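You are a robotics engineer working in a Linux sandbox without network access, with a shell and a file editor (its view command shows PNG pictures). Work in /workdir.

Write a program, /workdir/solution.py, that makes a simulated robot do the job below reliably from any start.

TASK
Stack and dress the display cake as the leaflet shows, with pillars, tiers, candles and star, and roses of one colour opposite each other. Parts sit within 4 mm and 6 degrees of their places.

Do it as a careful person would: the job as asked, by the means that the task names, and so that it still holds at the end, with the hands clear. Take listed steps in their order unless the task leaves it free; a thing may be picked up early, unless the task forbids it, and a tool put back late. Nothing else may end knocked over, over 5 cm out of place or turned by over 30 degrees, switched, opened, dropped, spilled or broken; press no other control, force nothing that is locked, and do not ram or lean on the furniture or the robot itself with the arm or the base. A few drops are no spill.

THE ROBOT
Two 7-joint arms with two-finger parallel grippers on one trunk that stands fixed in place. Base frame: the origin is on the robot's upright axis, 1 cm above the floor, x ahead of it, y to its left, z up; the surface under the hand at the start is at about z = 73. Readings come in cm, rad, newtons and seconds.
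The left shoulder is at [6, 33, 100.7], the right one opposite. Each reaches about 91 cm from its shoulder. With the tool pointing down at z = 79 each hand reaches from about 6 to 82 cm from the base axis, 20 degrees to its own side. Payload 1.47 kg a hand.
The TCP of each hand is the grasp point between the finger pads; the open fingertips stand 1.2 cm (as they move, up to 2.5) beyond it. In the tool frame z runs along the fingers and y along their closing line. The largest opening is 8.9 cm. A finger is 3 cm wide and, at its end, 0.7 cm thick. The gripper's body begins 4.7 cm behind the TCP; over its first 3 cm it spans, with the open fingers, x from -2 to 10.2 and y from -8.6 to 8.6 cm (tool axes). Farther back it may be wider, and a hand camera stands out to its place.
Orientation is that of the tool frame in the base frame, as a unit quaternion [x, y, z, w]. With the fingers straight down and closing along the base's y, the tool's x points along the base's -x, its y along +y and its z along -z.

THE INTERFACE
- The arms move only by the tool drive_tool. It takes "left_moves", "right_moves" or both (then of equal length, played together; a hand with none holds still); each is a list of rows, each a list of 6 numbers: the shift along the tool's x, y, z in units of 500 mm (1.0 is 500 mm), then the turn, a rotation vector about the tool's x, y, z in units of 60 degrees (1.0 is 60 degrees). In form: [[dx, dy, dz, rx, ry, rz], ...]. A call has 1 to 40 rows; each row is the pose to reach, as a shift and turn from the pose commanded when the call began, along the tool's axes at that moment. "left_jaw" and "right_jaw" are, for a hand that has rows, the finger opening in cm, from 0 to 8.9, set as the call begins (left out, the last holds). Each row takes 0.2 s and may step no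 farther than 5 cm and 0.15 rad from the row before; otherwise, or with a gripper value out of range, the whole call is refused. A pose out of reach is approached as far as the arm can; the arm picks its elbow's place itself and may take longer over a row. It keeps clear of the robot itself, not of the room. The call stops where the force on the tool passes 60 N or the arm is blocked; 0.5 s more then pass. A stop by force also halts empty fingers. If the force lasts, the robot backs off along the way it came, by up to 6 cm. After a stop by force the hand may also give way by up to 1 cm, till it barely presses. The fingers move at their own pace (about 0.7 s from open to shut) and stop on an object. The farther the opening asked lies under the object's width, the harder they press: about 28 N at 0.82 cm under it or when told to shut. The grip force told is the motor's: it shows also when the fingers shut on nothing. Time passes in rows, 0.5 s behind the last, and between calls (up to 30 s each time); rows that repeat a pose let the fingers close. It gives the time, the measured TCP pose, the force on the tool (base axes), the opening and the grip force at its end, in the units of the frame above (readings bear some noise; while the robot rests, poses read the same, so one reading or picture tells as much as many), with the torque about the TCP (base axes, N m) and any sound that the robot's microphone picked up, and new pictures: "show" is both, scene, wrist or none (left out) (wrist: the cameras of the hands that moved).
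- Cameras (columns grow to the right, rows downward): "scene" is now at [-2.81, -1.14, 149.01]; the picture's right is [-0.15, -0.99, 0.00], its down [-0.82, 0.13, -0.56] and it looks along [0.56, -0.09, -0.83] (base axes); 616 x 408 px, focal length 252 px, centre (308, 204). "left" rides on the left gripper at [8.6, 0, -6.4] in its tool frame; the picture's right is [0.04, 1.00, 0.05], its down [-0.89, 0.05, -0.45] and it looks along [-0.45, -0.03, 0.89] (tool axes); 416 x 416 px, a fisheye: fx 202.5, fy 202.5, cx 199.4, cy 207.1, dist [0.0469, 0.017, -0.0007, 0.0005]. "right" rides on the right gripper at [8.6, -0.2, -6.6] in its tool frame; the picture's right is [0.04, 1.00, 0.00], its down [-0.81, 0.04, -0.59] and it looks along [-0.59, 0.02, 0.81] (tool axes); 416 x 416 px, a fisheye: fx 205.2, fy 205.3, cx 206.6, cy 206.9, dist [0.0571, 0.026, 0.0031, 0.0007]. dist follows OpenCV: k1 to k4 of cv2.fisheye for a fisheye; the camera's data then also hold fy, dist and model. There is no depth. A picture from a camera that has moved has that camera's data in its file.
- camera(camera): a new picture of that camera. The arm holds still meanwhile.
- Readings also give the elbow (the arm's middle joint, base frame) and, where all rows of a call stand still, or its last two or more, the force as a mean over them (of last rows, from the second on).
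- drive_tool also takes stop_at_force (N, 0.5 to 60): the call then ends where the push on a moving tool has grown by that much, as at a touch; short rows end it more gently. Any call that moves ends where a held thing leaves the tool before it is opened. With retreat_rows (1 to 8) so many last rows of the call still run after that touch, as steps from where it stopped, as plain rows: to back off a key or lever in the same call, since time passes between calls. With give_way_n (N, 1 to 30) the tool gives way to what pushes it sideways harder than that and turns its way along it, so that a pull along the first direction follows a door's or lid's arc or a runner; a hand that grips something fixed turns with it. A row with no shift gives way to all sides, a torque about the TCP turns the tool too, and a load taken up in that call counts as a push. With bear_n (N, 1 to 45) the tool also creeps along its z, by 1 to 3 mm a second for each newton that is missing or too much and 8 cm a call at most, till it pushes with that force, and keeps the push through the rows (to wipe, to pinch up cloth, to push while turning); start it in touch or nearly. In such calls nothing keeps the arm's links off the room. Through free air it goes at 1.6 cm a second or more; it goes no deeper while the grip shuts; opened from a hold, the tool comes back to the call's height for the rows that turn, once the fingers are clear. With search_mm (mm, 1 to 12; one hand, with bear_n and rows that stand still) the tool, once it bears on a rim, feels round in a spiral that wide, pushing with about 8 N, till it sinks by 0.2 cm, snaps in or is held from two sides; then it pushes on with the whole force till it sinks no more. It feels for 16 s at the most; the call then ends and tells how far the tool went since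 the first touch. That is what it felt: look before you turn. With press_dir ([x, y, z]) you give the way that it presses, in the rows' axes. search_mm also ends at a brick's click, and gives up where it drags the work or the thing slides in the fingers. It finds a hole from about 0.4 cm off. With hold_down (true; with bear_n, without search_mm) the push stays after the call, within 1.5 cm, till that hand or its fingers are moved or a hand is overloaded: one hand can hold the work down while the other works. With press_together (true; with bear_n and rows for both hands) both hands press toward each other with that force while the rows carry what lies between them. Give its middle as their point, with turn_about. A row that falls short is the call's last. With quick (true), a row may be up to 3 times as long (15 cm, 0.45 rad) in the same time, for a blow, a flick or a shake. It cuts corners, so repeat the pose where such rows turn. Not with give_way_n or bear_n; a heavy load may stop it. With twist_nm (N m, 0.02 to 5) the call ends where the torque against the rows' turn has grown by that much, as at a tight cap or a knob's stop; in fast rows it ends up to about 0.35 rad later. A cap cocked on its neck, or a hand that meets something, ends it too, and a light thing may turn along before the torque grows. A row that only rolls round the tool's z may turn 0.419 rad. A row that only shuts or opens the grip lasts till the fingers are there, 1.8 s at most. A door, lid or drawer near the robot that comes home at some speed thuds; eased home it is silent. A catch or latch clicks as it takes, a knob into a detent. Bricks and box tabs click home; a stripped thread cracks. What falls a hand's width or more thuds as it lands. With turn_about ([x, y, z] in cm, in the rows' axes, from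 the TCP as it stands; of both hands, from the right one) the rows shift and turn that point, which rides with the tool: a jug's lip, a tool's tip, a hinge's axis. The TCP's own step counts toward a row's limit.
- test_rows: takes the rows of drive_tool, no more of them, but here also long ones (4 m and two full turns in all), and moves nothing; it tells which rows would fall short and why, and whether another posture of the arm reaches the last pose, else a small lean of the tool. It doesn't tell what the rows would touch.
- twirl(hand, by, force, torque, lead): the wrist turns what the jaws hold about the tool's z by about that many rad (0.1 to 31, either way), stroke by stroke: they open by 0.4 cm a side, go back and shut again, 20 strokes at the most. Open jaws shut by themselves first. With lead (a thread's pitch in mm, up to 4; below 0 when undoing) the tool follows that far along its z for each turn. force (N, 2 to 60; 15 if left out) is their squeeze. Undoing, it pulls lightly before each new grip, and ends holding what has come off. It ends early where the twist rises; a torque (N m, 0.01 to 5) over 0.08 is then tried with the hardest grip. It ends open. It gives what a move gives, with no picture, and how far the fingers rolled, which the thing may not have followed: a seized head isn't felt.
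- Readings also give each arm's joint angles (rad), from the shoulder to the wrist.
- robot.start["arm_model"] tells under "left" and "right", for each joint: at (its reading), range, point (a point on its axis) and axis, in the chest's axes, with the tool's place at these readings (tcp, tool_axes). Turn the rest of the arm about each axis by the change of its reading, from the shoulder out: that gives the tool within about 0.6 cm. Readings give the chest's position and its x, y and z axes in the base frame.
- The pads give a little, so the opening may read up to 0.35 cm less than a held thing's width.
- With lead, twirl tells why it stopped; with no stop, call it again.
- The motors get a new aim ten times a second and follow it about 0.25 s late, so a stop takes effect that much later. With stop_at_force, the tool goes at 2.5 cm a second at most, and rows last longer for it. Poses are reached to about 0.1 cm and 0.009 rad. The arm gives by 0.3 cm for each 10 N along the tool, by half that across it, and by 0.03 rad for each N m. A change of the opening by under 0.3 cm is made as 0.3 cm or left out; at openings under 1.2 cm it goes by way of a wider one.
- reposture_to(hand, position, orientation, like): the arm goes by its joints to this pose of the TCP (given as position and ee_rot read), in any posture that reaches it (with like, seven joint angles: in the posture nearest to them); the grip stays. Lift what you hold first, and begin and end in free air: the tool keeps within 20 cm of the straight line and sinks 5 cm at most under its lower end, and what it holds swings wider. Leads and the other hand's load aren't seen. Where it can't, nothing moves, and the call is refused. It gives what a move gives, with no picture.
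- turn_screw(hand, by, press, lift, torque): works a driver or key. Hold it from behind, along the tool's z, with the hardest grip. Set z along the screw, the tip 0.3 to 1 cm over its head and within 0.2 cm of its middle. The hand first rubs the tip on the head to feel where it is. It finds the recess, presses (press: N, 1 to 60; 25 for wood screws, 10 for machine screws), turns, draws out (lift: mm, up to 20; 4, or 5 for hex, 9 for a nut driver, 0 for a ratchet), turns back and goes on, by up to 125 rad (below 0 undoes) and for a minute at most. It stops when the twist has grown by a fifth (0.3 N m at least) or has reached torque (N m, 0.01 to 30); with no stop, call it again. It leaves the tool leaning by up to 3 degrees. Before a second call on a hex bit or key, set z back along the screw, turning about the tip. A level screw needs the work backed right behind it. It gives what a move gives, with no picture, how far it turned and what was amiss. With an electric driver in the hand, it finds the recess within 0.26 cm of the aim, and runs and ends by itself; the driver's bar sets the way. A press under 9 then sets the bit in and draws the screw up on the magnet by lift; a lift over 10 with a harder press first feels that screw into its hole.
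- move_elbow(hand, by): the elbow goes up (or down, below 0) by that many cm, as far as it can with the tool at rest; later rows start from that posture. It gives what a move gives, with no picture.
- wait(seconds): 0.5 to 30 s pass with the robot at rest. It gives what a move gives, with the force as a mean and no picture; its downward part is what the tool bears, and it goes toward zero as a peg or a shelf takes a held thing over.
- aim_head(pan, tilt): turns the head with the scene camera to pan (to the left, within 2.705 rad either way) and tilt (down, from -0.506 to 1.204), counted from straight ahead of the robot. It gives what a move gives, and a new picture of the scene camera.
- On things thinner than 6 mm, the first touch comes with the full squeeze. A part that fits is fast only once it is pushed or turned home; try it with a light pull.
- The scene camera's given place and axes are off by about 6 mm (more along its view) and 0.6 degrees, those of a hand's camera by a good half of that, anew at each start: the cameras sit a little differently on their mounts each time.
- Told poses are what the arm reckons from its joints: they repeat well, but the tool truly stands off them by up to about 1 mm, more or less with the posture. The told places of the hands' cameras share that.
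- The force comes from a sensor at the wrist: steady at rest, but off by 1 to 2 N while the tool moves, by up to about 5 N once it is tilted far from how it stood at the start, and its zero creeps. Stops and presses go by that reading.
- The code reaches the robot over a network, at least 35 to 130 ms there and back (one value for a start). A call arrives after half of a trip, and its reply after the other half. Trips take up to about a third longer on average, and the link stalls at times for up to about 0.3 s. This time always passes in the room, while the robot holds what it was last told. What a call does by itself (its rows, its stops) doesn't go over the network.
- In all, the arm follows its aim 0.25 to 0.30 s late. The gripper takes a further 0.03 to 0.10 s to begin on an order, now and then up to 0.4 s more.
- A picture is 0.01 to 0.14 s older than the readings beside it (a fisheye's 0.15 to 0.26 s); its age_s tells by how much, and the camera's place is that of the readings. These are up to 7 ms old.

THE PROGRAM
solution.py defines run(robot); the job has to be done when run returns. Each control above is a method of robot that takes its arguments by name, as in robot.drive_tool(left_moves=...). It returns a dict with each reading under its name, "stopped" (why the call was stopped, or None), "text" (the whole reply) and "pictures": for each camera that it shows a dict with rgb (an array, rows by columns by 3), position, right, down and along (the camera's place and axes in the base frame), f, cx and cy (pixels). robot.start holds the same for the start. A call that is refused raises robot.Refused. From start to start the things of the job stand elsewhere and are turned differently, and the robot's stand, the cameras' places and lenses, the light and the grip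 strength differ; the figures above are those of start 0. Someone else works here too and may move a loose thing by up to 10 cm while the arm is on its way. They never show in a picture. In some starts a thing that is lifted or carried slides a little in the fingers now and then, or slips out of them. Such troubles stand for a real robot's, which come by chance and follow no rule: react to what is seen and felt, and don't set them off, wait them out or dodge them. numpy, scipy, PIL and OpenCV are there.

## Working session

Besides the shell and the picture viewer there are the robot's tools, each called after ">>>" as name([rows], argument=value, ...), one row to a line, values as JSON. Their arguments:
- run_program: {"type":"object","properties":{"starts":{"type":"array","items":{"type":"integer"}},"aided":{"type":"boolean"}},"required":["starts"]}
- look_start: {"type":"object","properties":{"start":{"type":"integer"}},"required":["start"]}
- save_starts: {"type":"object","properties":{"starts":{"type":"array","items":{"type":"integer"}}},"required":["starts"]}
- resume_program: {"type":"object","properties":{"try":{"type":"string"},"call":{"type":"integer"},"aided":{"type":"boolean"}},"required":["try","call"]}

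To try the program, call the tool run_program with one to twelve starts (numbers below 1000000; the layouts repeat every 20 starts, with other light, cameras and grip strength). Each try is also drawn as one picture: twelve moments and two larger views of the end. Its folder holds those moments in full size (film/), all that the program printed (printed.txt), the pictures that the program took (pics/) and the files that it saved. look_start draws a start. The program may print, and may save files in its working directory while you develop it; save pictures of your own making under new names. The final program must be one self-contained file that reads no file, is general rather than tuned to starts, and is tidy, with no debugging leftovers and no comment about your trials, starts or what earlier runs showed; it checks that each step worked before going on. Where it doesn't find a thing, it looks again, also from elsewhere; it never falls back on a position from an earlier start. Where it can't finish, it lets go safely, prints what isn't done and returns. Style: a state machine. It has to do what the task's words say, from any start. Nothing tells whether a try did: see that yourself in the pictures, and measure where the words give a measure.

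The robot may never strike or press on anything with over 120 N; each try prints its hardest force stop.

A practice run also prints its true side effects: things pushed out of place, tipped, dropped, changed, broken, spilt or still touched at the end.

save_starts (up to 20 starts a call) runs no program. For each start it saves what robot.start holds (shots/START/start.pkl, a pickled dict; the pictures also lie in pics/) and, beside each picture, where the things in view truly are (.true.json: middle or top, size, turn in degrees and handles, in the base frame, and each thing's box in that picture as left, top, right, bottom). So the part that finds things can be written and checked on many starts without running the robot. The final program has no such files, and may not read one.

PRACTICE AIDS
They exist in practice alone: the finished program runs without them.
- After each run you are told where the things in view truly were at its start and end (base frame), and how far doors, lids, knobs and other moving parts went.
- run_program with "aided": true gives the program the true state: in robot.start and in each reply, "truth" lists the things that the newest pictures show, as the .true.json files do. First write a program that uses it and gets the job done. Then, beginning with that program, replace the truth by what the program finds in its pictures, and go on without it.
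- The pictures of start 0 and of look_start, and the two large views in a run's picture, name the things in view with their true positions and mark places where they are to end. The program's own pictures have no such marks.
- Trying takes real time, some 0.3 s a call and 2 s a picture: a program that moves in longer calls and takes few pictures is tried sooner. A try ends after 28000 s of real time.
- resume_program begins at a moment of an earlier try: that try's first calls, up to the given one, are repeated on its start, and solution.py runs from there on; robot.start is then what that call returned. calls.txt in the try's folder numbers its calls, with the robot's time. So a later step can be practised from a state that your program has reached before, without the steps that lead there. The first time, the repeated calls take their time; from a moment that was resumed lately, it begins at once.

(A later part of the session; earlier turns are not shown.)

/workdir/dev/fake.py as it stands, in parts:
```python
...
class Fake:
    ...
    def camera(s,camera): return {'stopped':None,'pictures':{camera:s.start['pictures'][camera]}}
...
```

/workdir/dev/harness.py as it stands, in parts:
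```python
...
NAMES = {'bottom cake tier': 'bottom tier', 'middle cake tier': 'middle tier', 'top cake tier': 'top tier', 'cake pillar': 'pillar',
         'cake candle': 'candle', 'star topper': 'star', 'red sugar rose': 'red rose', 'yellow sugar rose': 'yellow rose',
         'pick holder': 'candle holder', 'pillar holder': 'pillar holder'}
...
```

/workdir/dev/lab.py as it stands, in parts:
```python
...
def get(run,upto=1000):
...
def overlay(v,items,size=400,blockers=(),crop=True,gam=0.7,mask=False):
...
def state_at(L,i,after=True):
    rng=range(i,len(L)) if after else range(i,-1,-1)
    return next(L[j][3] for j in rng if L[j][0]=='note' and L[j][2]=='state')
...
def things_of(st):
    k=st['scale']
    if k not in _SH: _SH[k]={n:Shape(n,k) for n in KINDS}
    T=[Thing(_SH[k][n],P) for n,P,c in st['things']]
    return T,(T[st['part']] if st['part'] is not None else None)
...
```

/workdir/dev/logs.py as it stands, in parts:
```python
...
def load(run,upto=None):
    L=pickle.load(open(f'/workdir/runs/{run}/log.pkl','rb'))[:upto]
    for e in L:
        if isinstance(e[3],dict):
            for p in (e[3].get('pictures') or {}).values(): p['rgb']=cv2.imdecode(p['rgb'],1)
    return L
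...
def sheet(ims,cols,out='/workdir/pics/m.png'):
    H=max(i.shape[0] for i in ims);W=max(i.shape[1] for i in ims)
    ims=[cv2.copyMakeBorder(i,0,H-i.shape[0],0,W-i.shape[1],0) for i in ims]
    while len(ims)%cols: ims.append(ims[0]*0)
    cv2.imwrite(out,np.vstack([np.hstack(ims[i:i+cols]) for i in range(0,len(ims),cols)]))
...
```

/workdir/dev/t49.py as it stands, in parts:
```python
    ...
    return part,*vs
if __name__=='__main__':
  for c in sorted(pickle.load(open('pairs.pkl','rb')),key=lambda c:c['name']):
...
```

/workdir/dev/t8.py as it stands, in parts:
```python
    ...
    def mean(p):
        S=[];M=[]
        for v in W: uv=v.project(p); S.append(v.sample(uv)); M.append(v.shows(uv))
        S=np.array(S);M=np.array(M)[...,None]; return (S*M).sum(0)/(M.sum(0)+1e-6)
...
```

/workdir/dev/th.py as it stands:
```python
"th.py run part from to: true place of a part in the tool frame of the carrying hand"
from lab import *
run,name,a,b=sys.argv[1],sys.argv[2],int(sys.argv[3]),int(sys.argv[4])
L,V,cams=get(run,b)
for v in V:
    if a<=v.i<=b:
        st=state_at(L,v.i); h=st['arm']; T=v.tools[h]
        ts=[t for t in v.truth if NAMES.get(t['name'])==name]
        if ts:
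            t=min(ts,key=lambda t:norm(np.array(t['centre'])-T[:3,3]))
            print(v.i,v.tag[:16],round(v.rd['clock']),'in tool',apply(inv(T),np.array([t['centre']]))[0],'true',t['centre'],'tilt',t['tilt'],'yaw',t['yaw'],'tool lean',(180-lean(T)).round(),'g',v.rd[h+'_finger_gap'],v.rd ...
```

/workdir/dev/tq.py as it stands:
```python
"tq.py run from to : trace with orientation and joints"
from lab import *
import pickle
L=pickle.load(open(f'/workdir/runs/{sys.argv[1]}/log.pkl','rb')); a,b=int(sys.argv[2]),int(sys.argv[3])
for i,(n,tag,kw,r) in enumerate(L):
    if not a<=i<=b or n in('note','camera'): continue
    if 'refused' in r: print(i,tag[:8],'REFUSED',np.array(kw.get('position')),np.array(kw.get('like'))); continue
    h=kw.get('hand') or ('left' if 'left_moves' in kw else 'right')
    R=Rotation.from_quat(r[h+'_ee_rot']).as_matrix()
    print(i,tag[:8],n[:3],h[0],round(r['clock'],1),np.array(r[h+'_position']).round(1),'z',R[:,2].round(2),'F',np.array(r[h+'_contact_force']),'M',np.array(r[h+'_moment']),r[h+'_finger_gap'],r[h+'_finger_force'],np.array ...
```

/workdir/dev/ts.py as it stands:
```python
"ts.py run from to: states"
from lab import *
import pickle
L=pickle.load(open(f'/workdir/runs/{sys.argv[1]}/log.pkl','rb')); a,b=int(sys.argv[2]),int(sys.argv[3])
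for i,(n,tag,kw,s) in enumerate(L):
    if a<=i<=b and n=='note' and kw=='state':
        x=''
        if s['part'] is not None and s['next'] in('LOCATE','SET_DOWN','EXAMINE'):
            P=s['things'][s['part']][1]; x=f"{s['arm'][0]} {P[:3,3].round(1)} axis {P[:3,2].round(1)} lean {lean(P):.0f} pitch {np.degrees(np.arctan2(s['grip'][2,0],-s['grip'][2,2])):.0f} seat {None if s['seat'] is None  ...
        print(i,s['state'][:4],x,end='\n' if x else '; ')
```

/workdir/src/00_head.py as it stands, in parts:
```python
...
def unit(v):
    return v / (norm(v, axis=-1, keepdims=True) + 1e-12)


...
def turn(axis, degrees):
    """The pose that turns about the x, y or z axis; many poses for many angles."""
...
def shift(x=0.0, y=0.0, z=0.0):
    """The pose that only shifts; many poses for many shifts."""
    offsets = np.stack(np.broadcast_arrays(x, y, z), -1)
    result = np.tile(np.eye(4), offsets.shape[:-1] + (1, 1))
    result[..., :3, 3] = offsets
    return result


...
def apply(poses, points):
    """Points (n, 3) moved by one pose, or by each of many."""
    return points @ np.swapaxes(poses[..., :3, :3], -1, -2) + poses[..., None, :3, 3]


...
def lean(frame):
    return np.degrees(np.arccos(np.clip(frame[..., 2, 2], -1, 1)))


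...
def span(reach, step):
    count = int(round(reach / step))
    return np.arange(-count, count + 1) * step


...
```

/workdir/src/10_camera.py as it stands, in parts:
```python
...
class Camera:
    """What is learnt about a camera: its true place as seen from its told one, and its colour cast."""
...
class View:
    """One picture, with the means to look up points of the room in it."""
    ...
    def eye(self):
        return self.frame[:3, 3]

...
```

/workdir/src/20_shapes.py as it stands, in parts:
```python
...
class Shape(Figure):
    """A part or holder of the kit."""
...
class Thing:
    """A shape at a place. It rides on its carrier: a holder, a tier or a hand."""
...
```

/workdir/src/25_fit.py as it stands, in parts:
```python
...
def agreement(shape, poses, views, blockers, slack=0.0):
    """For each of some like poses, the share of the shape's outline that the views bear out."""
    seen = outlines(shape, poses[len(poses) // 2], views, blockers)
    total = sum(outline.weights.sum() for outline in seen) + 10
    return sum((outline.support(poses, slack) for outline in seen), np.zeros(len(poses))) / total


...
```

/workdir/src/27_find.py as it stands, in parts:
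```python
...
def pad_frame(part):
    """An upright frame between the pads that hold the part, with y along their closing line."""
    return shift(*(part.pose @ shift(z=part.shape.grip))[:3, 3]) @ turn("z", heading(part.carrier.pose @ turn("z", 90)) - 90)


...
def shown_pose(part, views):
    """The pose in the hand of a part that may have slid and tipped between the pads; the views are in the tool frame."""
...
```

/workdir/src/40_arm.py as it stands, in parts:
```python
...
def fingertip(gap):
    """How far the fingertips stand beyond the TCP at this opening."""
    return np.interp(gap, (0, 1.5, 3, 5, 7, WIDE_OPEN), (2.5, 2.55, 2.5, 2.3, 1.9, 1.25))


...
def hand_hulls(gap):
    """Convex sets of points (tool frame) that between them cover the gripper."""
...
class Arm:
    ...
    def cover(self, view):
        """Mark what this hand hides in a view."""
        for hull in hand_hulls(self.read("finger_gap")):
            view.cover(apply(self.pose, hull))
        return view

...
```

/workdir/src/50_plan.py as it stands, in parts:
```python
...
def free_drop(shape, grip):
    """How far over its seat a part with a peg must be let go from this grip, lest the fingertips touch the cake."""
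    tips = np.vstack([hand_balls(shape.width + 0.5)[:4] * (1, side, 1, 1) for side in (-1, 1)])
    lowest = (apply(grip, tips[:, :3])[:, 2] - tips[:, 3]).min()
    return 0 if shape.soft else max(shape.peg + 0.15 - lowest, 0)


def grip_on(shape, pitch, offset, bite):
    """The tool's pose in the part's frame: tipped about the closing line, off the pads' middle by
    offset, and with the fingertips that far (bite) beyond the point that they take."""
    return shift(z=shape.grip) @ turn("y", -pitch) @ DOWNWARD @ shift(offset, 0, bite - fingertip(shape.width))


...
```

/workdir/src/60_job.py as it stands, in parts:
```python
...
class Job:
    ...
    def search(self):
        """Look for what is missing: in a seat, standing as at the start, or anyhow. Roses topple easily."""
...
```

View /workdir/pics/m.png

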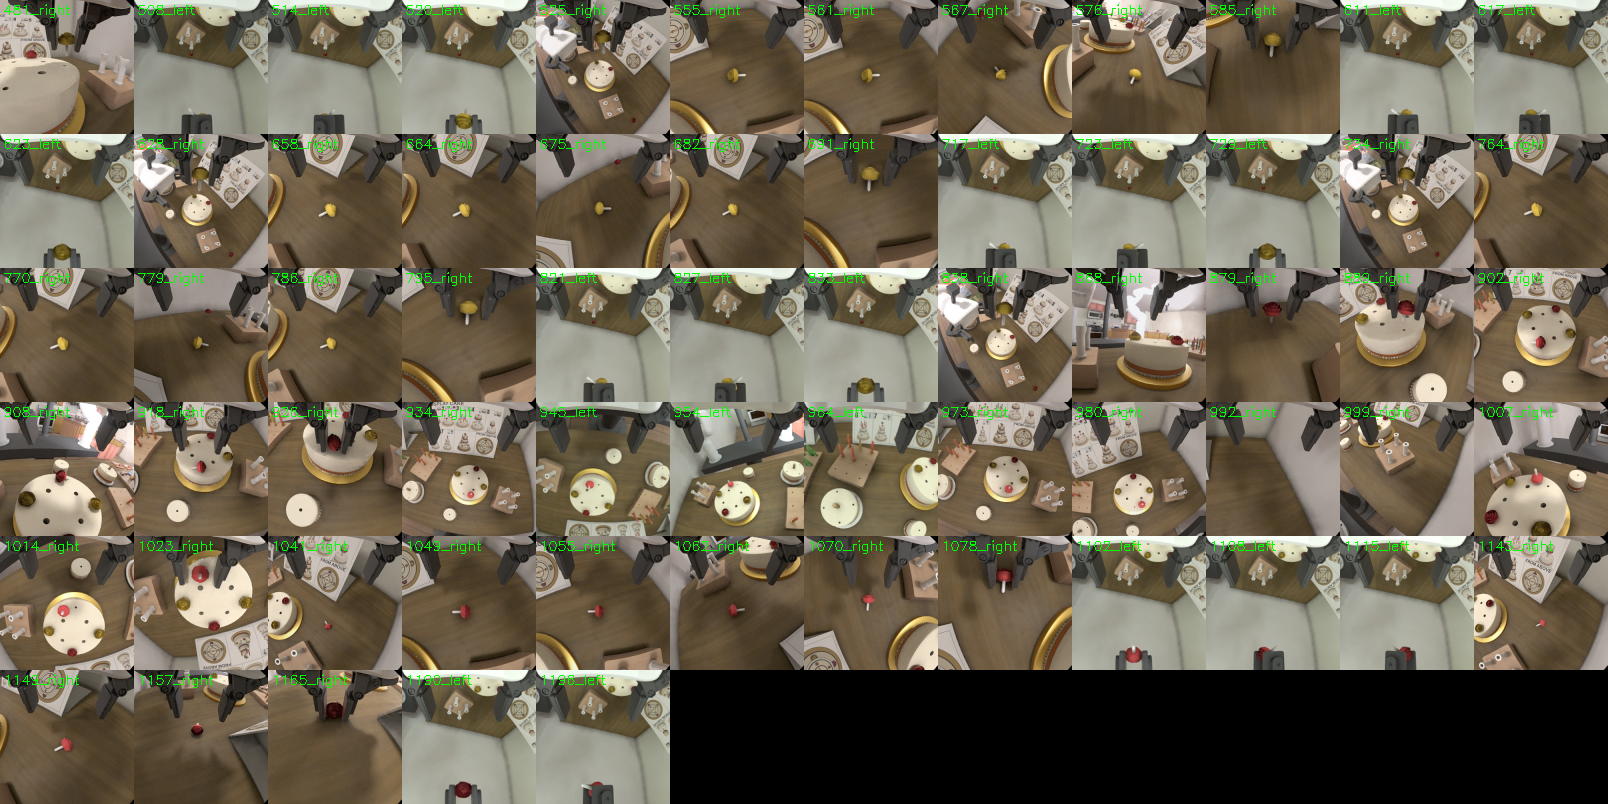

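```bash
cd /workdir/dev && cat > t54.py <<'E'
from lab import *
import json,re
L,V,cams=get('028_start59',300)
ex=[v for v in V if v.tag.startswith('exam') and v.camera.name=='left']
st=state_at(L,230); T,p=things_of(st); sh=p.shape
fs=sorted((int(re.search(r'/(\d+)_\w+.png',f)[1]),f) for f in glob.glob('/workdir/runs/026_start59/pics/*left.png'))
class H:
    pose=np.eye(4)
    def read(s,n): return 2.6
for a,b in((339,355),(443,458),(505,523),(608,626),(714,732),(818,836)):
    vs=[]
    for (i,f),e in zip([x for x in fs if a<=x[0]<=b],ex):
        pic=json.load(open(f[:-3]+'json')); pic['rgb']=cv2.imread(f)[...,::-1]; v=View(pic,cams['left']); v.i,v.tag=i,''
        for h in hand_hulls(2.6): v.cover(apply(e.tools['right'],h))
        v.told=inv(e.tools['right'])@v.told; vs.append(v)
    r=max((shown_pose(Thing(sh,inv(grip_on(sh,pi,0,0.9)),H()),vs) for pi in(-35,35)),key=lambda r:r[1])
    P=r[0]; c=(P@shift(z=sh.grip))[:3,3]
    print(a,len(vs),'score',round(r[1],2),'axis',P[:3,2],'offset',c[0].round(2),'bite',(fingertip(sh.width)-c[2]).round(2),'drop',round(free_drop(sh,inv(P)),2),'limit',round(sh.peg-sh.entry,2))
print('planned 028',free_drop(sh,st['grip']))
E
python t54.py; python ts.py 025_start50 570 640; python tq.py 025_start50 578 614; python th.py 025_start50 candle 575 1000 | grep -v exam
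```

```text
339 6 score 0.59 axis [-0.51  0.08 -0.85] offset -1.12 bite 0.57 drop 1.14 limit 1.17
443 6 score 0.69 axis [-0.71  0.   -0.7 ] offset -0.51 bite 0.59 drop 0.99 limit 1.17
505 6 score 0.72 axis [-0.68  0.12 -0.72] offset -0.79 bite 1.02 drop 1.65 limit 1.17
608 6 score 0.78 axis [-0.88  0.01 -0.47] offset -0.61 bite 0.54 drop 1.3 limit 1.17
714 6 score 0.75 axis [-0.87 -0.03 -0.49] offset -0.61 bite 0.45 drop 1.28 limit 1.17
818 6 score 0.41 axis [-0.63  0.06 -0.78] offset 0.05 bite 0.66 drop 0.67 limit 1.17
planned 028 0.8257210017441092
573 LOCA ; 583 GRAS ; 586 CARR ; 589 AIM ; 595 INSE ; 598 AIM ; 604 INSE ; 607 AIM ; 613 INSE l [69.3 -2.3 95.1] axis [-0.  0.  1.] lean 0 pitch -30 seat [69. -2.]
578 grasp ca dri l 778.9 [72.3 21.1 83.5] z [ 0.3   0.4  -0.87] F [-0.3 -0.3  1.4] M [-0.07  0.03  0.  ] 2.48 0.0  
579 grasp ca dri l 780.4 [72.3 21.1 83.5] z [ 0.3   0.4  -0.87] F [-0.4 -0.2  1.5] M [-0.07  0.03 -0.01] 0.88 28.2  
580 grasp ca dri l 781.4 [72.3 21.1 83.5] z [ 0.3   0.4  -0.87] F [-0.1 -0.4  1.5] M [-0.05  0.07  0.01] 0.88 28.3  
582 grasp ca dri l 783.8 [72.4 21.1 86.8] z [ 0.3   0.4  -0.87] F [-0.2 -0.2  1.2] M [-0.06  0.04 -0.01] 0.88 28.1  
584 carry ca rep l 785.0 [72.4 21.  94.8] z [ 0.3   0.4  -0.87] F [-0.2 -0.6  1.2] M [-0.02  0.04  0.01] 0.88 28.0  
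585 carry ca rep l 786.4 [ 68.1  -2.6 103.5] z [ 0.48  0.14 -0.87] F [-0.2 -0.3  1.6] M [-0.01  0.1   0.03] 0.88 27.8  
587 aim cand dri l 787.4 [ 68.1  -2.6 103.4] z [ 0.48  0.14 -0.87] F [0.1 0.  0.8] M [-0.03  0.1   0.01] 0.88 27.9  
590 insert c dri l 788.7 [ 68.1  -2.6 103.4] z [ 0.48  0.14 -0.87] F [ 0.1 -0.2  0.9] M [-0.01  0.1   0.02] 0.88 27.9  
591 insert c dri l 791.8 [ 68.1  -2.6 100.1] z [ 0.48  0.14 -0.87] F [ 0.1 -0.2  1.2] M [-0.03  0.12  0.02] 0.88 27.9  
592 insert c dri l 795.6 [68.2 -2.6 99.4] z [ 0.48  0.14 -0.87] F [ 0.2 -0.4  3.2] M [0.02 0.07 0.04] 0.88 27.8  
593 insert c dri l 797.1 [68.2 -2.6 99.3] z [ 0.48  0.14 -0.87] F [ 0.5 -0.7  3. ] M [-0.01  0.06  0.03] 0.88 27.9  ft hand): the force on the too
594 insert c dri l 799.8 [ 68.1  -2.6 103.3] z [ 0.48  0.14 -0.87] F [ 0.3 -0.3  1.1] M [0.   0.14 0.03] 0.88 27.8  
596 aim cand dri l 800.8 [ 68.1  -2.5 103.3] z [ 0.48  0.14 -0.87] F [ 0.  -0.6  1.1] M [0.03 0.1  0.04] 0.88 27.9  
599 insert c dri l 802.2 [ 68.   -2.6 103.3] z [ 0.48  0.14 -0.87] F [-0.1 -0.4  1. ] M [0.02 0.08 0.03] 0.88 28.1  
600 insert c dri l 805.2 [ 68.   -2.6 100.1] z [ 0.48  0.14 -0.87] F [-0.3 -0.2  1. ] M [-0.01  0.05  0.01] 0.88 28.0  
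601 insert c dri l 809.1 [68.  -2.6 99.4] z [ 0.48  0.14 -0.87] F [ 0.1 -0.3  3.5] M [0.01 0.05 0.03] 0.88 28.0  
602 insert c dri l 810.5 [68.  -2.7 99.2] z [ 0.48  0.14 -0.87] F [-0.2 -0.5  2.7] M [0.07 0.1  0.05] 0.88 27.8  ft hand): the force on the too
603 insert c dri l 813.1 [ 67.9  -2.6 103.4] z [ 0.48  0.14 -0.87] F [-0.3 -0.5  1. ] M [0.03 0.05 0.03] 0.88 28.5  
605 aim cand dri l 814.2 [ 67.9  -2.6 103.4] z [ 0.48  0.14 -0.87] F [-0.2 -0.6  1.2] M [0.03 0.07 0.04] 0.88 28.3  
608 insert c dri l 815.5 [ 68.3  -2.5 103.4] z [ 0.48  0.14 -0.87] F [ 0.1 -0.1  0.8] M [-0.02  0.09  0.01] 0.88 27.8  
609 insert c dri l 818.5 [ 68.3  -2.6 100.2] z [ 0.48  0.14 -0.87] F [ 0.3 -0.6  1.3] M [0.04 0.13 0.05] 0.88 28.1  
610 insert c dri l 822.4 [68.3 -2.5 99.4] z [ 0.48  0.14 -0.87] F [ 0.2 -0.4  3.7] M [0.04 0.07 0.04] 0.88 27.9  
611 insert c dri l 823.9 [68.3 -2.6 99.3] z [ 0.48  0.14 -0.87] F [ 0.  -0.4  3.8] M [0.03 0.08 0.04] 0.88 27.5  ft hand): the force on the too
612 insert c dri l 826.6 [ 68.4  -2.5 103.4] z [ 0.48  0.14 -0.87] F [-0.1 -0.1  1.1] M [-0.03  0.08  0.  ] 0.88 28.1  
614 examine  rep l 827.8 [ 68.3  -2.5 107.3] z [ 0.48  0.14 -0.87] F [ 0.1 -0.6  1.1] M [0.03 0.11 0.04] 0.88 27.8  
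577 grasp candle 778 in tool [1.33 0.03 4.15] true [72.6, 21.5, 79.2] tilt 0 yaw 149.0 tool lean 30.0 g 2.48 0.0
581 grasp candle 781 in tool [1.69 0.02 3.96] true [72.6, 21.5, 79.2] tilt 0 yaw 149.0 tool lean 30.0 g 0.88 28.3
588 aim candle 787 in tool [ 1.68 -0.03  3.89] true [68.6, -2.5, 99.2] tilt 0 yaw 113.0 tool lean 30.0 g 0.88 27.9
597 aim candle 801 in tool [1.66 0.   3.94] true [68.6, -2.4, 99.1] tilt 0 yaw 113.0 tool lean 30.0 g 0.88 27.9
606 aim candle 814 in tool [ 1.69 -0.04  3.9 ] true [68.4, -2.5, 99.2] tilt 0 yaw 113.0 tool lean 30.0 g 0.88 28.3
678 aim candle 896 in tool [ 1.68 -0.04  3.92] true [69.0, -2.4, 99.1] tilt 1 yaw 113.0 tool lean 30.0 g 0.88 28.3
690 verify candle 914 in tool [ 1.69 -0.04 11.01] true [69.1, -2.4, 93.7] tilt 0 yaw 114.0 tool lean 30.0 g 1.84 0.0
700 locate candle 936 in tool [ 1.31  0.04 11.1 ] true [65.9, 17.9, 79.2] tilt 0 yaw -45.0 tool lean 30.0 g 2.64 0.0
705 grasp candle 943 in tool [1.31 0.1  4.07] true [65.9, 17.9, 79.2] tilt 0 yaw -45.0 tool lean 30.0 g 2.64 0.0
709 grasp candle 946 in tool [ 1.33 -0.01  4.04] true [65.9, 17.9, 79.2] tilt 0 yaw -45.0 tool lean 30.0 g 0.88 28.0
721 aim candle 963 in tool [ 1.26 -0.04  4.09] true [66.4, -7.2, 99.1] tilt 0 yaw 44.0 tool lean 30.0 g 0.88 28.2
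730 aim candle 976 in tool [1.32 0.06 4.09] true [66.5, -7.1, 99.0] tilt 0 yaw 46.0 tool lean 30.0 g 0.88 28.2
791 aim candle 1042 in tool [ 1.33 -0.    4.  ] true [66.6, -7.2, 99.1] tilt 0 yaw 46.0 tool lean 30.0 g 0.88 27.7
799 aim candle 1053 in tool [1.32 0.   4.01] true [66.6, -7.4, 99.1] tilt 1 yaw 45.0 tool lean 30.0 g 0.88 28.0
865 aim candle 1128 in tool [1.27 0.02 4.03] true [66.5, -7.2, 99.1] tilt 0 yaw 45.0 tool lean 30.0 g 0.88 27.7
873 aim candle 1140 in tool [1.29 0.   4.08] true [66.7, -7.3, 99.1] tilt 0 yaw 45.0 tool lean 30.0 g 0.88 28.4
885 verify candle 1159 in tool [ 1.39  0.02 11.12] true [66.4, -7.4, 93.7] tilt 0 yaw 45.0 tool lean 30.0 g 1.84 0.1
894 locate candle 1173 in tool [ 5.62 -2.87  8.61] true [74.9, 14.3, 79.2] tilt 0 yaw -24.0 tool lean 30.0 g 2.44 0.0
899 grasp candle 1179 in tool [1.33 0.06 4.12] true [77.1, 19.7, 79.2] tilt 0 yaw 102.0 tool lean 30.0 g 2.44 0.0
903 grasp candle 1183 in tool [1.52 0.06 3.99] true [77.1, 19.7, 79.2] tilt 0 yaw 102.0 tool lean 30.0 g 0.88 27.4
913 aim candle 1197 in tool [1.52 0.   4.  ] true [64.0, 0.5, 100.1] tilt 0 yaw -9.0 tool lean 30.0 g 0.88 27.8
922 aim candle 1212 in tool [1.51 0.02 3.94] true [64.1, 0.5, 100.1] tilt 0 yaw -11.0 tool lean 30.0 g 0.88 27.4
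984 aim candle 1279 in tool [1.53 0.04 3.94] true [64.3, 0.4, 100.2] tilt 0 yaw -10.0 tool lean 30.0 g 0.88 28.0
993 aim candle 1294 in tool [ 1.52 -0.04  3.94] true [64.1, 0.5, 100.1] tilt 0 yaw -10.0 tool lean 30.0 g 0.88 27.9
```

```bash
cd /workdir/dev && cat > t55.py <<'E'
"errors of part estimates at choose/locate/grasp, and of seats at carry/aim, along tool x and y"
from lab import *
import pickle,collections
R=collections.defaultdict(list); S=collections.defaultdict(list)
for f in sorted(glob.glob('/workdir/runs/02[1-9]_start*/log.pkl')):
    L=pickle.load(open(f,'rb')); truth=None; est={}; rd={}
    for i,(n,tag,kw,r) in enumerate(L):
        if n!='note':
            if 'refused' not in r: rd.update(r)
            if r.get('pictures') and 'truth' in r: truth=r['truth']
            continue
        if kw!='state' or r['part'] is None or truth is None: continue
        name,P,_=r['things'][r['part']]; st=r['state']
        if st=='CHOOSE': est={'CHOOSE':P}
        if st in('LOCATE','GRASP'): est[st]=P
        if st in('CARRY','AIM'): est.setdefault(st,r['seat'])
        h=r['arm']; X=Rotation.from_quat(rd[h+'_ee_rot']).as_matrix(); y=unit(X[:2,1]); ax=np.array([[y[1],-y[0]],y])
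        ts=[np.array(t['centre']) for t in truth if NAMES.get(t['name'])==name and t['tilt']<3]
        pitch=round(np.degrees(np.arctan2(r['grip'][2,0],-r['grip'][2,2])))
        if st=='LOCATE' and ts: est['true']=min(ts,key=lambda c:norm(c[:2]-P[:2,3]))
        if st=='GRASP' and r['next']=='CARRY' and 'true' in est and 'CHOOSE' in est:
            e=[ax@(est[k][:2,3]-est['true'][:2]) for k in('CHOOSE','LOCATE','GRASP')]
            if np.abs(e).max()<1: R[name[-6:],pitch].append(np.ravel(e))
        if st=='VERIFY' and r['next']=='CHOOSE' and ts:
            c=min(ts,key=lambda c:norm(c[:2]-P[:2,3])); e=[ax@(est[k][:2,3]-c[:2]) for k in('CARRY','AIM')]
            if np.abs(e).max()<1: S[name[-6:],pitch].append(np.ravel(e))
for D in(R,S):
    for k in sorted(D):
        v=np.array(D[k]); print(k,len(v),'rms',np.sqrt((v**2).mean(0)),'max',np.abs(v).max(0))
    print()
E
python t55.py
```

```text
('candle', -30) 14 rms [0.05 0.03 0.05 0.03 0.15 0.04] max [0.12 0.06 0.09 0.05 0.43 0.08]
('candle', -15) 15 rms [0.06 0.06 0.05 0.05 0.08 0.07] max [0.12 0.11 0.1  0.08 0.15 0.14]
('candle', 0) 78 rms [0.05 0.05 0.06 0.05 0.08 0.06] max [0.17 0.11 0.12 0.11 0.22 0.12]
('d rose', -30) 1 rms [0.03 0.14 0.07 0.03 0.15 0.06] max [0.03 0.14 0.07 0.03 0.15 0.06]
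('d rose', -15) 20 rms [0.05 0.05 0.05 0.04 0.07 0.05] max [0.12 0.12 0.09 0.1  0.14 0.11]
('d rose', 0) 36 rms [0.06 0.07 0.07 0.06 0.07 0.07] max [0.12 0.16 0.15 0.13 0.16 0.17]
('e tier', -15) 6 rms [0.04 0.04 0.03 0.03 0.04 0.03] max [0.09 0.05 0.05 0.05 0.08 0.07]
('e tier', 0) 24 rms [0.05 0.04 0.06 0.05 0.05 0.05] max [0.09 0.07 0.15 0.12 0.11 0.12]
('p tier', -15) 5 rms [0.08 0.03 0.1  0.04 0.22 0.04] max [0.16 0.03 0.15 0.06 0.31 0.09]
('p tier', 0) 22 rms [0.07 0.05 0.08 0.05 0.14 0.05] max [0.14 0.14 0.16 0.12 0.24 0.1 ]
('pillar', -30) 3 rms [0.06 0.02 0.09 0.03 0.26 0.06] max [0.09 0.03 0.14 0.05 0.4  0.08]
('pillar', -15) 21 rms [0.03 0.06 0.07 0.05 0.11 0.06] max [0.09 0.14 0.16 0.12 0.27 0.14]
('pillar', 0) 88 rms [0.06 0.05 0.05 0.04 0.06 0.05] max [0.14 0.12 0.14 0.1  0.15 0.1 ]
('star', -30) 3 rms [0.05 0.04 0.04 0.04 0.04 0.04] max [0.09 0.05 0.05 0.06 0.07 0.06]
('star', -15) 2 rms [0.05 0.04 0.06 0.01 0.04 0.03] max [0.06 0.04 0.09 0.01 0.06 0.03]
('star', 0) 18 rms [0.05 0.05 0.06 0.05 0.07 0.07] max [0.13 0.12 0.1  0.08 0.13 0.13]
('star', 15) 3 rms [0.03 0.03 0.09 0.03 0.03 0.04] max [0.04 0.04 0.15 0.04 0.03 0.06]
('w rose', -30) 1 rms [0.04 0.18 0.12 0.14 0.11 0.13] max [0.04 0.18 0.12 0.14 0.11 0.13]
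('w rose', -15) 15 rms [0.05 0.06 0.05 0.05 0.08 0.05] max [0.1  0.12 0.1  0.09 0.17 0.11]
('w rose', 0) 37 rms [0.06 0.08 0.08 0.07 0.07 0.08] max [0.14 0.21 0.17 0.2  0.19 0.23]
('w rose', 15) 2 rms [0.05 0.11 0.04 0.02 0.04 0.04] max [0.06 0.12 0.06 0.02 0.04 0.05]

('candle', -30) 14 rms [0.07 0.09 0.07 0.1 ] max [0.16 0.19 0.15 0.22]
('candle', -15) 15 rms [0.07 0.07 0.07 0.07] max [0.12 0.2  0.14 0.16]
('candle', 0) 78 rms [0.07 0.07 0.07 0.06] max [0.2  0.15 0.17 0.16]
('d rose', -30) 1 rms [0.15 0.03 0.15 0.03] max [0.15 0.03 0.15 0.03]
('d rose', -15) 21 rms [0.06 0.04 0.05 0.05] max [0.23 0.11 0.11 0.11]
('d rose', 0) 33 rms [0.07 0.06 0.07 0.06] max [0.16 0.14 0.17 0.14]
('d rose', 75) 2 rms [0.08 0.02 0.06 0.02] max [0.11 0.03 0.08 0.02]
('e tier', -15) 5 rms [0.07 0.05 0.07 0.05] max [0.12 0.1  0.12 0.1 ]
('e tier', 0) 22 rms [0.09 0.07 0.09 0.07] max [0.18 0.19 0.18 0.19]
('p tier', -15) 5 rms [0.13 0.06 0.13 0.06] max [0.18 0.09 0.18 0.09]
('p tier', 0) 22 rms [0.08 0.06 0.08 0.06] max [0.14 0.13 0.14 0.13]
('pillar', -30) 3 rms [0.14 0.04 0.09 0.03] max [0.16 0.06 0.13 0.05]
('pillar', -15) 21 rms [0.09 0.06 0.07 0.06] max [0.17 0.17 0.16 0.14]
('pillar', 0) 88 rms [0.06 0.06 0.06 0.05] max [0.16 0.14 0.16 0.12]
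('star', -30) 2 rms [0.06 0.09 0.03 0.04] max [0.07 0.12 0.03 0.05]
('star', -15) 2 rms [0.07 0.01 0.04 0.02] max [0.1  0.01 0.06 0.02]
('star', 0) 18 rms [0.06 0.06 0.07 0.05] max [0.14 0.13 0.18 0.11]
('star', 15) 3 rms [0.04 0.04 0.01 0.04] max [0.06 0.06 0.02 0.06]
('w rose', -60) 4 rms [0.08 0.09 0.08 0.09] max [0.14 0.12 0.14 0.12]
('w rose', -30) 2 rms [0.01 0.07 0.01 0.07] max [0.02 0.1  0.02 0.1 ]
('w rose', -15) 14 rms [0.06 0.04 0.06 0.04] max [0.11 0.07 0.11 0.09]
('w rose', 0) 34 rms [0.07 0.06 0.06 0.05] max [0.13 0.16 0.13 0.11]
('w rose', 15) 2 rms [0.04 0.02 0.03 0.03] max [0.05 0.02 0.04 0.04]
```

```bash
cd /workdir/dev && ls ../runs/026_start59/pics | grep png | sort -n | awk -F_ '$1>=860 && $1<=930' | tr '\n' ' '; cat > t56.py <<'E'
import cv2,logs,glob
ims=[]
for i in (150,154,161,181,185,193,879,883,889):
    f=glob.glob(f'/workdir/runs/026_start59/pics/{i}_*.png')[0]
    im=cv2.imread(f)[::-1,::-1][100:200,160:270]; im=cv2.resize(im,None,fx=4,fy=4,interpolation=cv2.INTER_CUBIC); im=(255*(im/255)**.7).astype('uint8'); cv2.putText(im,str(i),(3,14),0,.5,(0,255,0),1); ims.append(im)
logs.sheet(ims,3)
E
python t56.py; python th.py 027_start59 'yellow rose' 100 260 | grep -E "grasp|aim";python th.py 027_start59 'red rose' 100 260 | grep -E "grasp r|aim r"
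```

```text
868_right.png 875_right.png 879_right.png 883_right.png 889_right.png 898_right.png 902_right.png 905_right.png 908_right.png 912_right.png 918_right.png 922_right.png 926_right.png 930_right.png 107 grasp red rose 202 in tool [-27.77  -9.2    2.56] true [59.3, -31.6, 75.4] tilt 0 yaw -77.0 tool lean 0.0 g 4.25 0.2
111 grasp red rose 206 in tool [-27.77  -9.2    2.56] true [59.3, -31.6, 75.4] tilt 0 yaw -77.0 tool lean 0.0 g 2.72 17.2
118 aim red rose 214 in tool [-10.72  -1.55  11.32] true [67.4, -19.5, 75.4] tilt 0 yaw -28.0 tool lean 0.0 g 2.68 15.4
141 grasp yellow ros 242 in tool [0.05 0.03 2.45] true [59.3, -31.6, 75.4] tilt 0 yaw -77.0 tool lean 0.0 g 4.32 0.0
145 grasp yellow ros 246 in tool [-0.03  0.03  2.44] true [59.3, -31.6, 75.4] tilt 0 yaw -77.0 tool lean 0.0 g 2.65 18.4
153 aim yellow rose 255 in tool [-0.04  0.02  2.41] true [53.7, -7.2, 84.3] tilt 0 yaw -75.0 tool lean 0.0 g 2.65 18.1
177 grasp yellow ros 287 in tool [0.02 0.05 2.44] true [67.4, -19.5, 75.4] tilt 0 yaw -28.0 tool lean 0.0 g 4.32 0.1
181 grasp yellow ros 290 in tool [0.01 0.04 2.44] true [67.4, -19.5, 75.4] tilt 0 yaw -29.0 tool lean 0.0 g 2.65 19.1
190 aim yellow rose 298 in tool [ 0.01 -0.01  2.44] true [48.7, -19.1, 84.3] tilt 0 yaw -21.0 tool lean 0.0 g 2.65 19.0
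214 grasp red rose 330 in tool [ 23.32 -13.56  -9.33] true [48.6, -19.1, 80.9] tilt 0 yaw -22.0 tool lean 15.0 g 4.32 0.0
218 grasp red rose 334 in tool [ 23.32 -13.56  -9.33] true [48.6, -19.1, 80.9] tilt 0 yaw -22.0 tool lean 15.0 g 2.65 16.8
226 aim red rose 342 in tool [-0.28  9.02  6.2 ] true [53.6, -7.1, 80.9] tilt 0 yaw -74.0 tool lean 15.0 g 2.65 16.3
107 grasp red rose 202 in tool [0.12 0.02 2.45] true [34.8, -15.4, 75.4] tilt 0 yaw -47.0 tool lean 0.0 g 4.25 0.2
111 grasp red rose 206 in tool [0.12 0.02 2.45] true [34.8, -15.4, 75.4] tilt 0 yaw -47.0 tool lean 0.0 g 2.72 17.2
118 aim red rose 214 in tool [0.07 0.06 2.5 ] true [57.2, -15.6, 84.2] tilt 1 yaw -51.0 tool lean 0.0 g 2.68 15.4
214 grasp red rose 330 in tool [ 0.27 -0.05  2.54] true [47.6, -47.8, 75.4] tilt 0 yaw 134.0 tool lean 15.0 g 4.32 0.0
218 grasp red rose 334 in tool [ 0.27 -0.05  2.54] true [47.6, -47.8, 75.4] tilt 0 yaw 134.0 tool lean 15.0 g 2.65 16.8
226 aim red rose 342 in tool [ 0.23 -0.01  2.55] true [45.2, -10.7, 84.3] tilt 0 yaw -164.0 tool lean 15.0 g 2.65 16.3
```

View /workdir/pics/m.png

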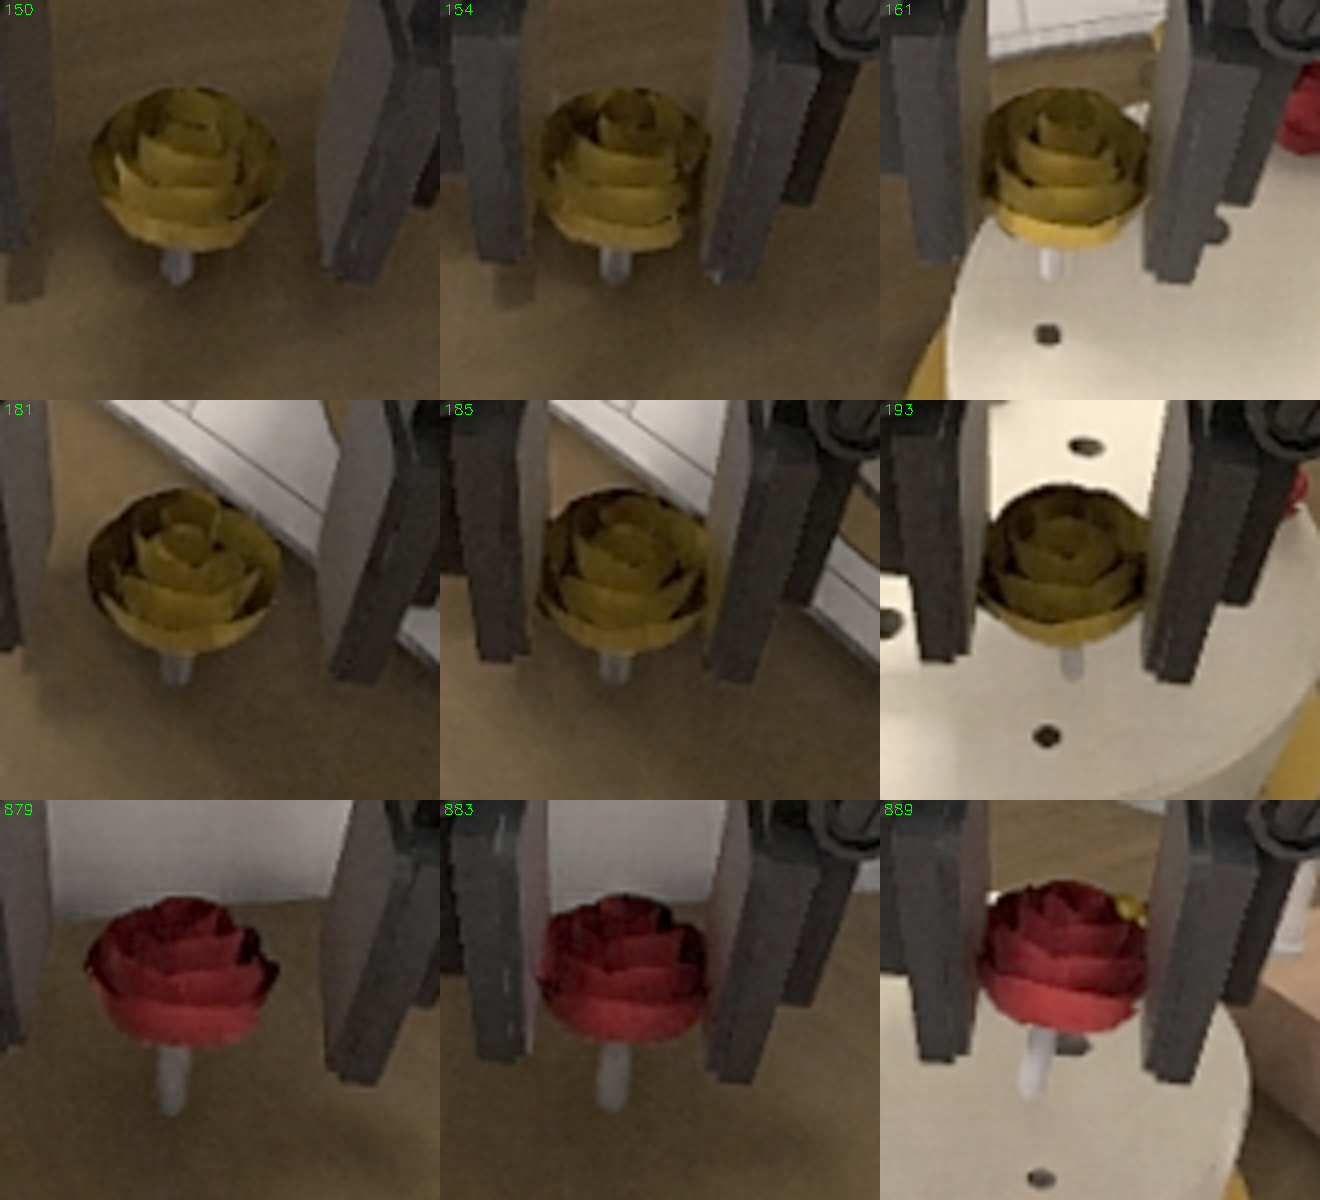

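```bash
cd /workdir/dev && cat > t57.py <<'E'
"collect rose aim views"
from lab import *
import pickle,json
out=[]
for f in sorted(glob.glob('/workdir/runs/0[12]*_start*/log.pkl')):
    run=f.split('/')[3]
    if run<'015': continue
    L=pickle.load(open(f,'rb')); cams={}; rd={}; st=None; held=None
    for i,(n,tag,kw,r) in enumerate(L):
        if n=='note':
            if kw=='cams': cams=r['v']
            if kw=='state': st=r
            continue
        if 'refused' in r: continue
        rd.update(r)
        if n=='camera' and tag.endswith('rose') and st['arm'] in r['pictures']:
            h=st['arm']; T=pose(rd[h+'_position'],Rotation.from_quat(rd[h+'_ee_rot']).as_matrix())
            if tag.startswith('aim') and st['part'] is not None and st['state']=='CARRY':
                name,P,_=st['things'][st['part']]
                ts=[t for t in r.get('truth',[]) if NAMES.get(t['name'])==name and norm(t['centre']-T[:3,3])<4]
                if ts: out.append(dict(run=run,i=i,pic=r['pictures'][h],held=held,cam=cams[h],T=T,P=P,name=name,scale=st['scale'],gap=rd[h+'_finger_gap'],truth=ts[0],seat=st['seat']))
            else: held=r['pictures'][h]
pickle.dump(out,open('rose_aims.pkl','wb')); print(len(out))
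E
python t57.py; cat > t58.py <<'E'
from lab import *
import pickle,json
D=pickle.load(open('rose_aims.pkl','rb'))
for i,j in((190,193),(226,889)):
    d=dict(next(d for d in D if d['run']=='027_start59' and d['i']==i)); d['pic']=dict(d['pic'],rgb=cv2.imencode('.png',cv2.imread(f'/workdir/runs/026_start59/pics/{j}_right.png')[...,::-1])[1]); d['run']='026'; d['truth']=dict(d['truth'],tilt=9); D.append(d)
class H:
    def __init__(s,T,g): s.pose,s.g=T,g
    def read(s,n): return s.g
def make(d):
    v=View(dict(d['pic'],rgb=cv2.imdecode(d['pic']['rgb'],1)),Camera('x',*d['cam'])); v.i,v.tag=d['i'],d['run']
    for h in hand_hulls(d['gap']): v.cover(apply(d['T'],h))
    return v,Thing(Shape(d['name'],d['scale']),inv(d['T'])@d['P'],H(d['T'],d['gap']))
if __name__=='__main__':
  ims=[];R=[]
  for d in D:
    v,p=make(d); pads=pad_frame(p); rolls=span(18,1)
    a=agreement(p.shape,pads@turn('x',rolls)@inv(pads)@p.pose,[v],[])
    r=rolls[a.argmax()]; R.append(r)
    if abs(r)>2 or d['truth']['tilt']>2:
        print(d['run'],d['i'],'tilt',d['truth']['tilt'],'roll',r,'gain',(a.max()-a[18]).round(2),a.max().round(2),'lean',(180-lean(d['T'])).round()); v.tag=f"t{d['truth']['tilt']} r{r}"
        ims.append(overlay(v,[(p.shape,pads@turn('x',r)@inv(pads)@p.pose)],160))
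  print(np.unique(R,return_counts=True)); logs.sheet(ims[:60],10)
E
python t58.py
```

```text
191
015_start20 133 tilt 1 roll -3 gain 0.09 0.59 lean 0.0
015_start20 168 tilt 1 roll 3 gain 0.09 0.65 lean 0.0
015_start20 204 tilt 0 roll 4 gain 0.08 0.73 lean 0.0
015_start25 166 tilt 1 roll 3 gain 0.14 0.81 lean 0.0
015_start28 95 tilt 0 roll 4 gain 0.07 0.76 lean 0.0
015_start28 130 tilt 0 roll 3 gain 0.09 0.57 lean 0.0
015_start28 166 tilt 0 roll -3 gain 0.09 0.58 lean 15.0
015_start28 202 tilt 0 roll 4 gain 0.08 0.72 lean 15.0
015_start29 169 tilt 0 roll -4 gain 0.05 0.6 lean 0.0
015_start30 169 tilt 4 roll -3 gain 0.24 0.77 lean 15.0
015_start32 210 tilt 0 roll 3 gain 0.12 0.59 lean 0.0
015_start32 282 tilt 0 roll 3 gain 0.05 0.62 lean 15.0
015_start33 133 tilt 0 roll -4 gain 0.08 0.67 lean 0.0
015_start34 165 tilt 0 roll -3 gain 0.12 0.66 lean 0.0
015_start35 134 tilt 0 roll 4 gain 0.07 0.74 lean 0.0
015_start35 139 tilt 20 roll -1 gain 0.0 0.88 lean 20.0
015_start35 361 tilt 8 roll -7 gain 0.23 0.86 lean 60.0
015_start35 374 tilt 5 roll 2 gain 0.01 0.87 lean 52.0
016_start28 182 tilt 1 roll -3 gain 0.12 0.64 lean 15.0
016_start35 107 tilt 6 roll -6 gain 0.09 0.72 lean 0.0
016_start35 118 tilt 7 roll -9 gain 0.2 0.67 lean 0.0
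016_start35 129 tilt 7 roll -9 gain 0.25 0.81 lean 0.0
018_start28 123 tilt 0 roll 5 gain 0.13 0.66 lean 1.0
018_start28 188 tilt 0 roll 3 gain 0.19 0.76 lean 0.0
018_start28 237 tilt 1 roll -3 gain 0.15 0.84 lean 14.0
018_start35 569 tilt 0 roll -3 gain 0.03 0.57 lean 0.0
018_start35 584 tilt 11 roll -18 gain 0.28 0.47 lean 0.0
018_start35 599 tilt 11 roll -18 gain 0.24 0.39 lean 0.0
018_start35 718 tilt 4 roll 0 gain 0.0 0.82 lean 15.0
020_start28 225 tilt 0 roll -16 gain 0.08 0.65 lean 0.0
020_start28 553 tilt 3 roll 1 gain 0.02 0.61 lean 15.0
020_start29 270 tilt 0 roll 4 gain 0.15 0.61 lean 0.0
020_start29 368 tilt 5 roll -7 gain 0.19 0.68 lean 0.0
020_start29 426 tilt 1 roll -5 gain 0.26 0.45 lean 8.0
020_start29 645 tilt 1 roll -3 gain 0.05 0.86 lean 58.0
020_start29 708 tilt 0 roll -3 gain 0.31 0.85 lean 58.0
020_start35 173 tilt 10 roll -11 gain 0.27 0.58 lean 0.0
022_start3 553 tilt 3 roll 5 gain 0.3 0.82 lean 43.0
023_start21 123 tilt 0 roll -4 gain 0.12 0.83 lean 15.0
023_start21 467 tilt 2 roll 7 gain 0.01 0.86 lean 71.0
023_start21 559 tilt 2 roll -14 gain 0.01 0.85 lean 71.0
023_start22 118 tilt 0 roll 3 gain 0.17 0.86 lean 0.0
023_start22 189 tilt 0 roll 3 gain 0.11 0.81 lean 15.0
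023_start22 812 tilt 3 roll 0 gain 0.0 0.92 lean 60.0
023_start22 875 tilt 5 roll -8 gain 0.48 0.94 lean 56.0
023_start22 937 tilt 2 roll -3 gain 0.01 0.93 lean 57.0
023_start23 401 tilt 2 roll -3 gain 0.2 0.94 lean 58.0
023_start23 460 tilt 1 roll -3 gain 0.06 0.94 lean 57.0
023_start24 118 tilt 0 roll 3 gain 0.09 0.8 lean 0.0
023_start24 225 tilt 1 roll -3 gain 0.07 0.7 lean 0.0
023_start28 173 tilt 0 roll 4 gain 0.06 0.82 lean 0.0
023_start28 211 tilt 1 roll 8 gain 0.09 0.62 lean 0.0
023_start28 248 tilt 0 roll 5 gain 0.11 0.81 lean 0.0
023_start28 284 tilt 0 roll 3 gain 0.1 0.7 lean 15.0
023_start30 225 tilt 0 roll -3 gain 0.01 0.88 lean 15.0
023_start30 284 tilt 2 roll -17 gain 0.01 0.87 lean 16.0
023_start31 138 tilt 0 roll -3 gain 0.07 0.63 lean 0.0
023_start31 241 tilt 0 roll 3 gain 0.12 0.76 lean 0.0
023_start35 120 tilt 7 roll 7 gain 0.13 0.73 lean 0.0
023_start35 212 tilt 0 roll 3 gain 0.13 0.69 lean 0.0
023_start37 176 tilt 1 roll 3 gain 0.04 0.72 lean 0.0
023_start38 115 tilt 0 roll -3 gain 0.02 0.82 lean 15.0
023_start38 152 tilt 0 roll -18 gain 0.1 0.64 lean 0.0
023_start38 188 tilt 0 roll 3 gain 0.04 0.54 lean 15.0
025_start40 189 tilt 0 roll -3 gain 0.03 0.71 lean 0.0
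025_start42 118 tilt 0 roll 5 gain 0.14 0.79 lean 0.0
025_start43 183 tilt 0 roll 3 gain 0.03 0.67 lean 0.0
025_start43 262 tilt 0 roll -7 gain 0.09 0.73 lean 15.0
025_start43 302 tilt 0 roll -3 gain 0.07 0.74 lean 0.0
025_start44 117 tilt 0 roll 6 gain 0.26 0.8 lean 0.0
025_start45 156 tilt 1 roll -18 gain 0.06 0.58 lean 0.0
025_start46 159 tilt 0 roll 4 gain 0.07 0.74 lean 0.0
025_start46 194 tilt 0 roll 4 gain 0.21 0.78 lean 0.0
025_start47 167 tilt 3 roll 3 gain 0.08 0.74 lean 0.0
025_start48 201 tilt 0 roll 15 gain 0.06 0.59 lean 0.0
025_start49 120 tilt 1 roll -6 gain 0.08 0.61 lean 0.0
025_start49 157 tilt 3 roll -2 gain 0.07 0.58 lean 0.0
025_start49 232 tilt 0 roll -3 gain 0.13 0.68 lean 15.0
025_start50 224 tilt 0 roll -13 gain 0.02 0.88 lean 15.0
025_start51 162 tilt 0 roll -3 gain 0.05 0.62 lean 0.0
025_start51 330 tilt 0 roll 3 gain 0.07 0.75 lean 0.0
027_start55 121 tilt 0 roll 5 gain 0.11 0.75 lean 0.0
027_start55 230 tilt 0 roll 3 gain 0.1 0.82 lean 0.0
027_start58 151 tilt 0 roll -4 gain 0.05 0.61 lean 0.0
027_start58 223 tilt 5 roll -8 gain 0.12 0.76 lean 0.0
027_start58 432 tilt 1 roll -3 gain 0.01 0.85 lean 72.0
028_start59 281 tilt 4 roll -6 gain 0.07 0.71 lean 29.0
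026 190 tilt 9 roll -8 gain 0.24 0.76 lean 0.0
026 226 tilt 9 roll 13 gain 0.09 0.42 lean 15.0
(array([-18, -17, -16, -14, -13, -11,  -9,  -8,  -7,  -6,  -5,  -4,  -3,  -2,  -1,   0,   1,   2,   3,   4,   5,   6,   7,   8,  13,  15]), array([ 4,  1,  1,  1,  1,  1,  2,  3,  3,  3,  1,  4, 21, 14, 27, 24, 23, 22, 18,  8,  5,  1,  2,  1,  1,  1]))
```

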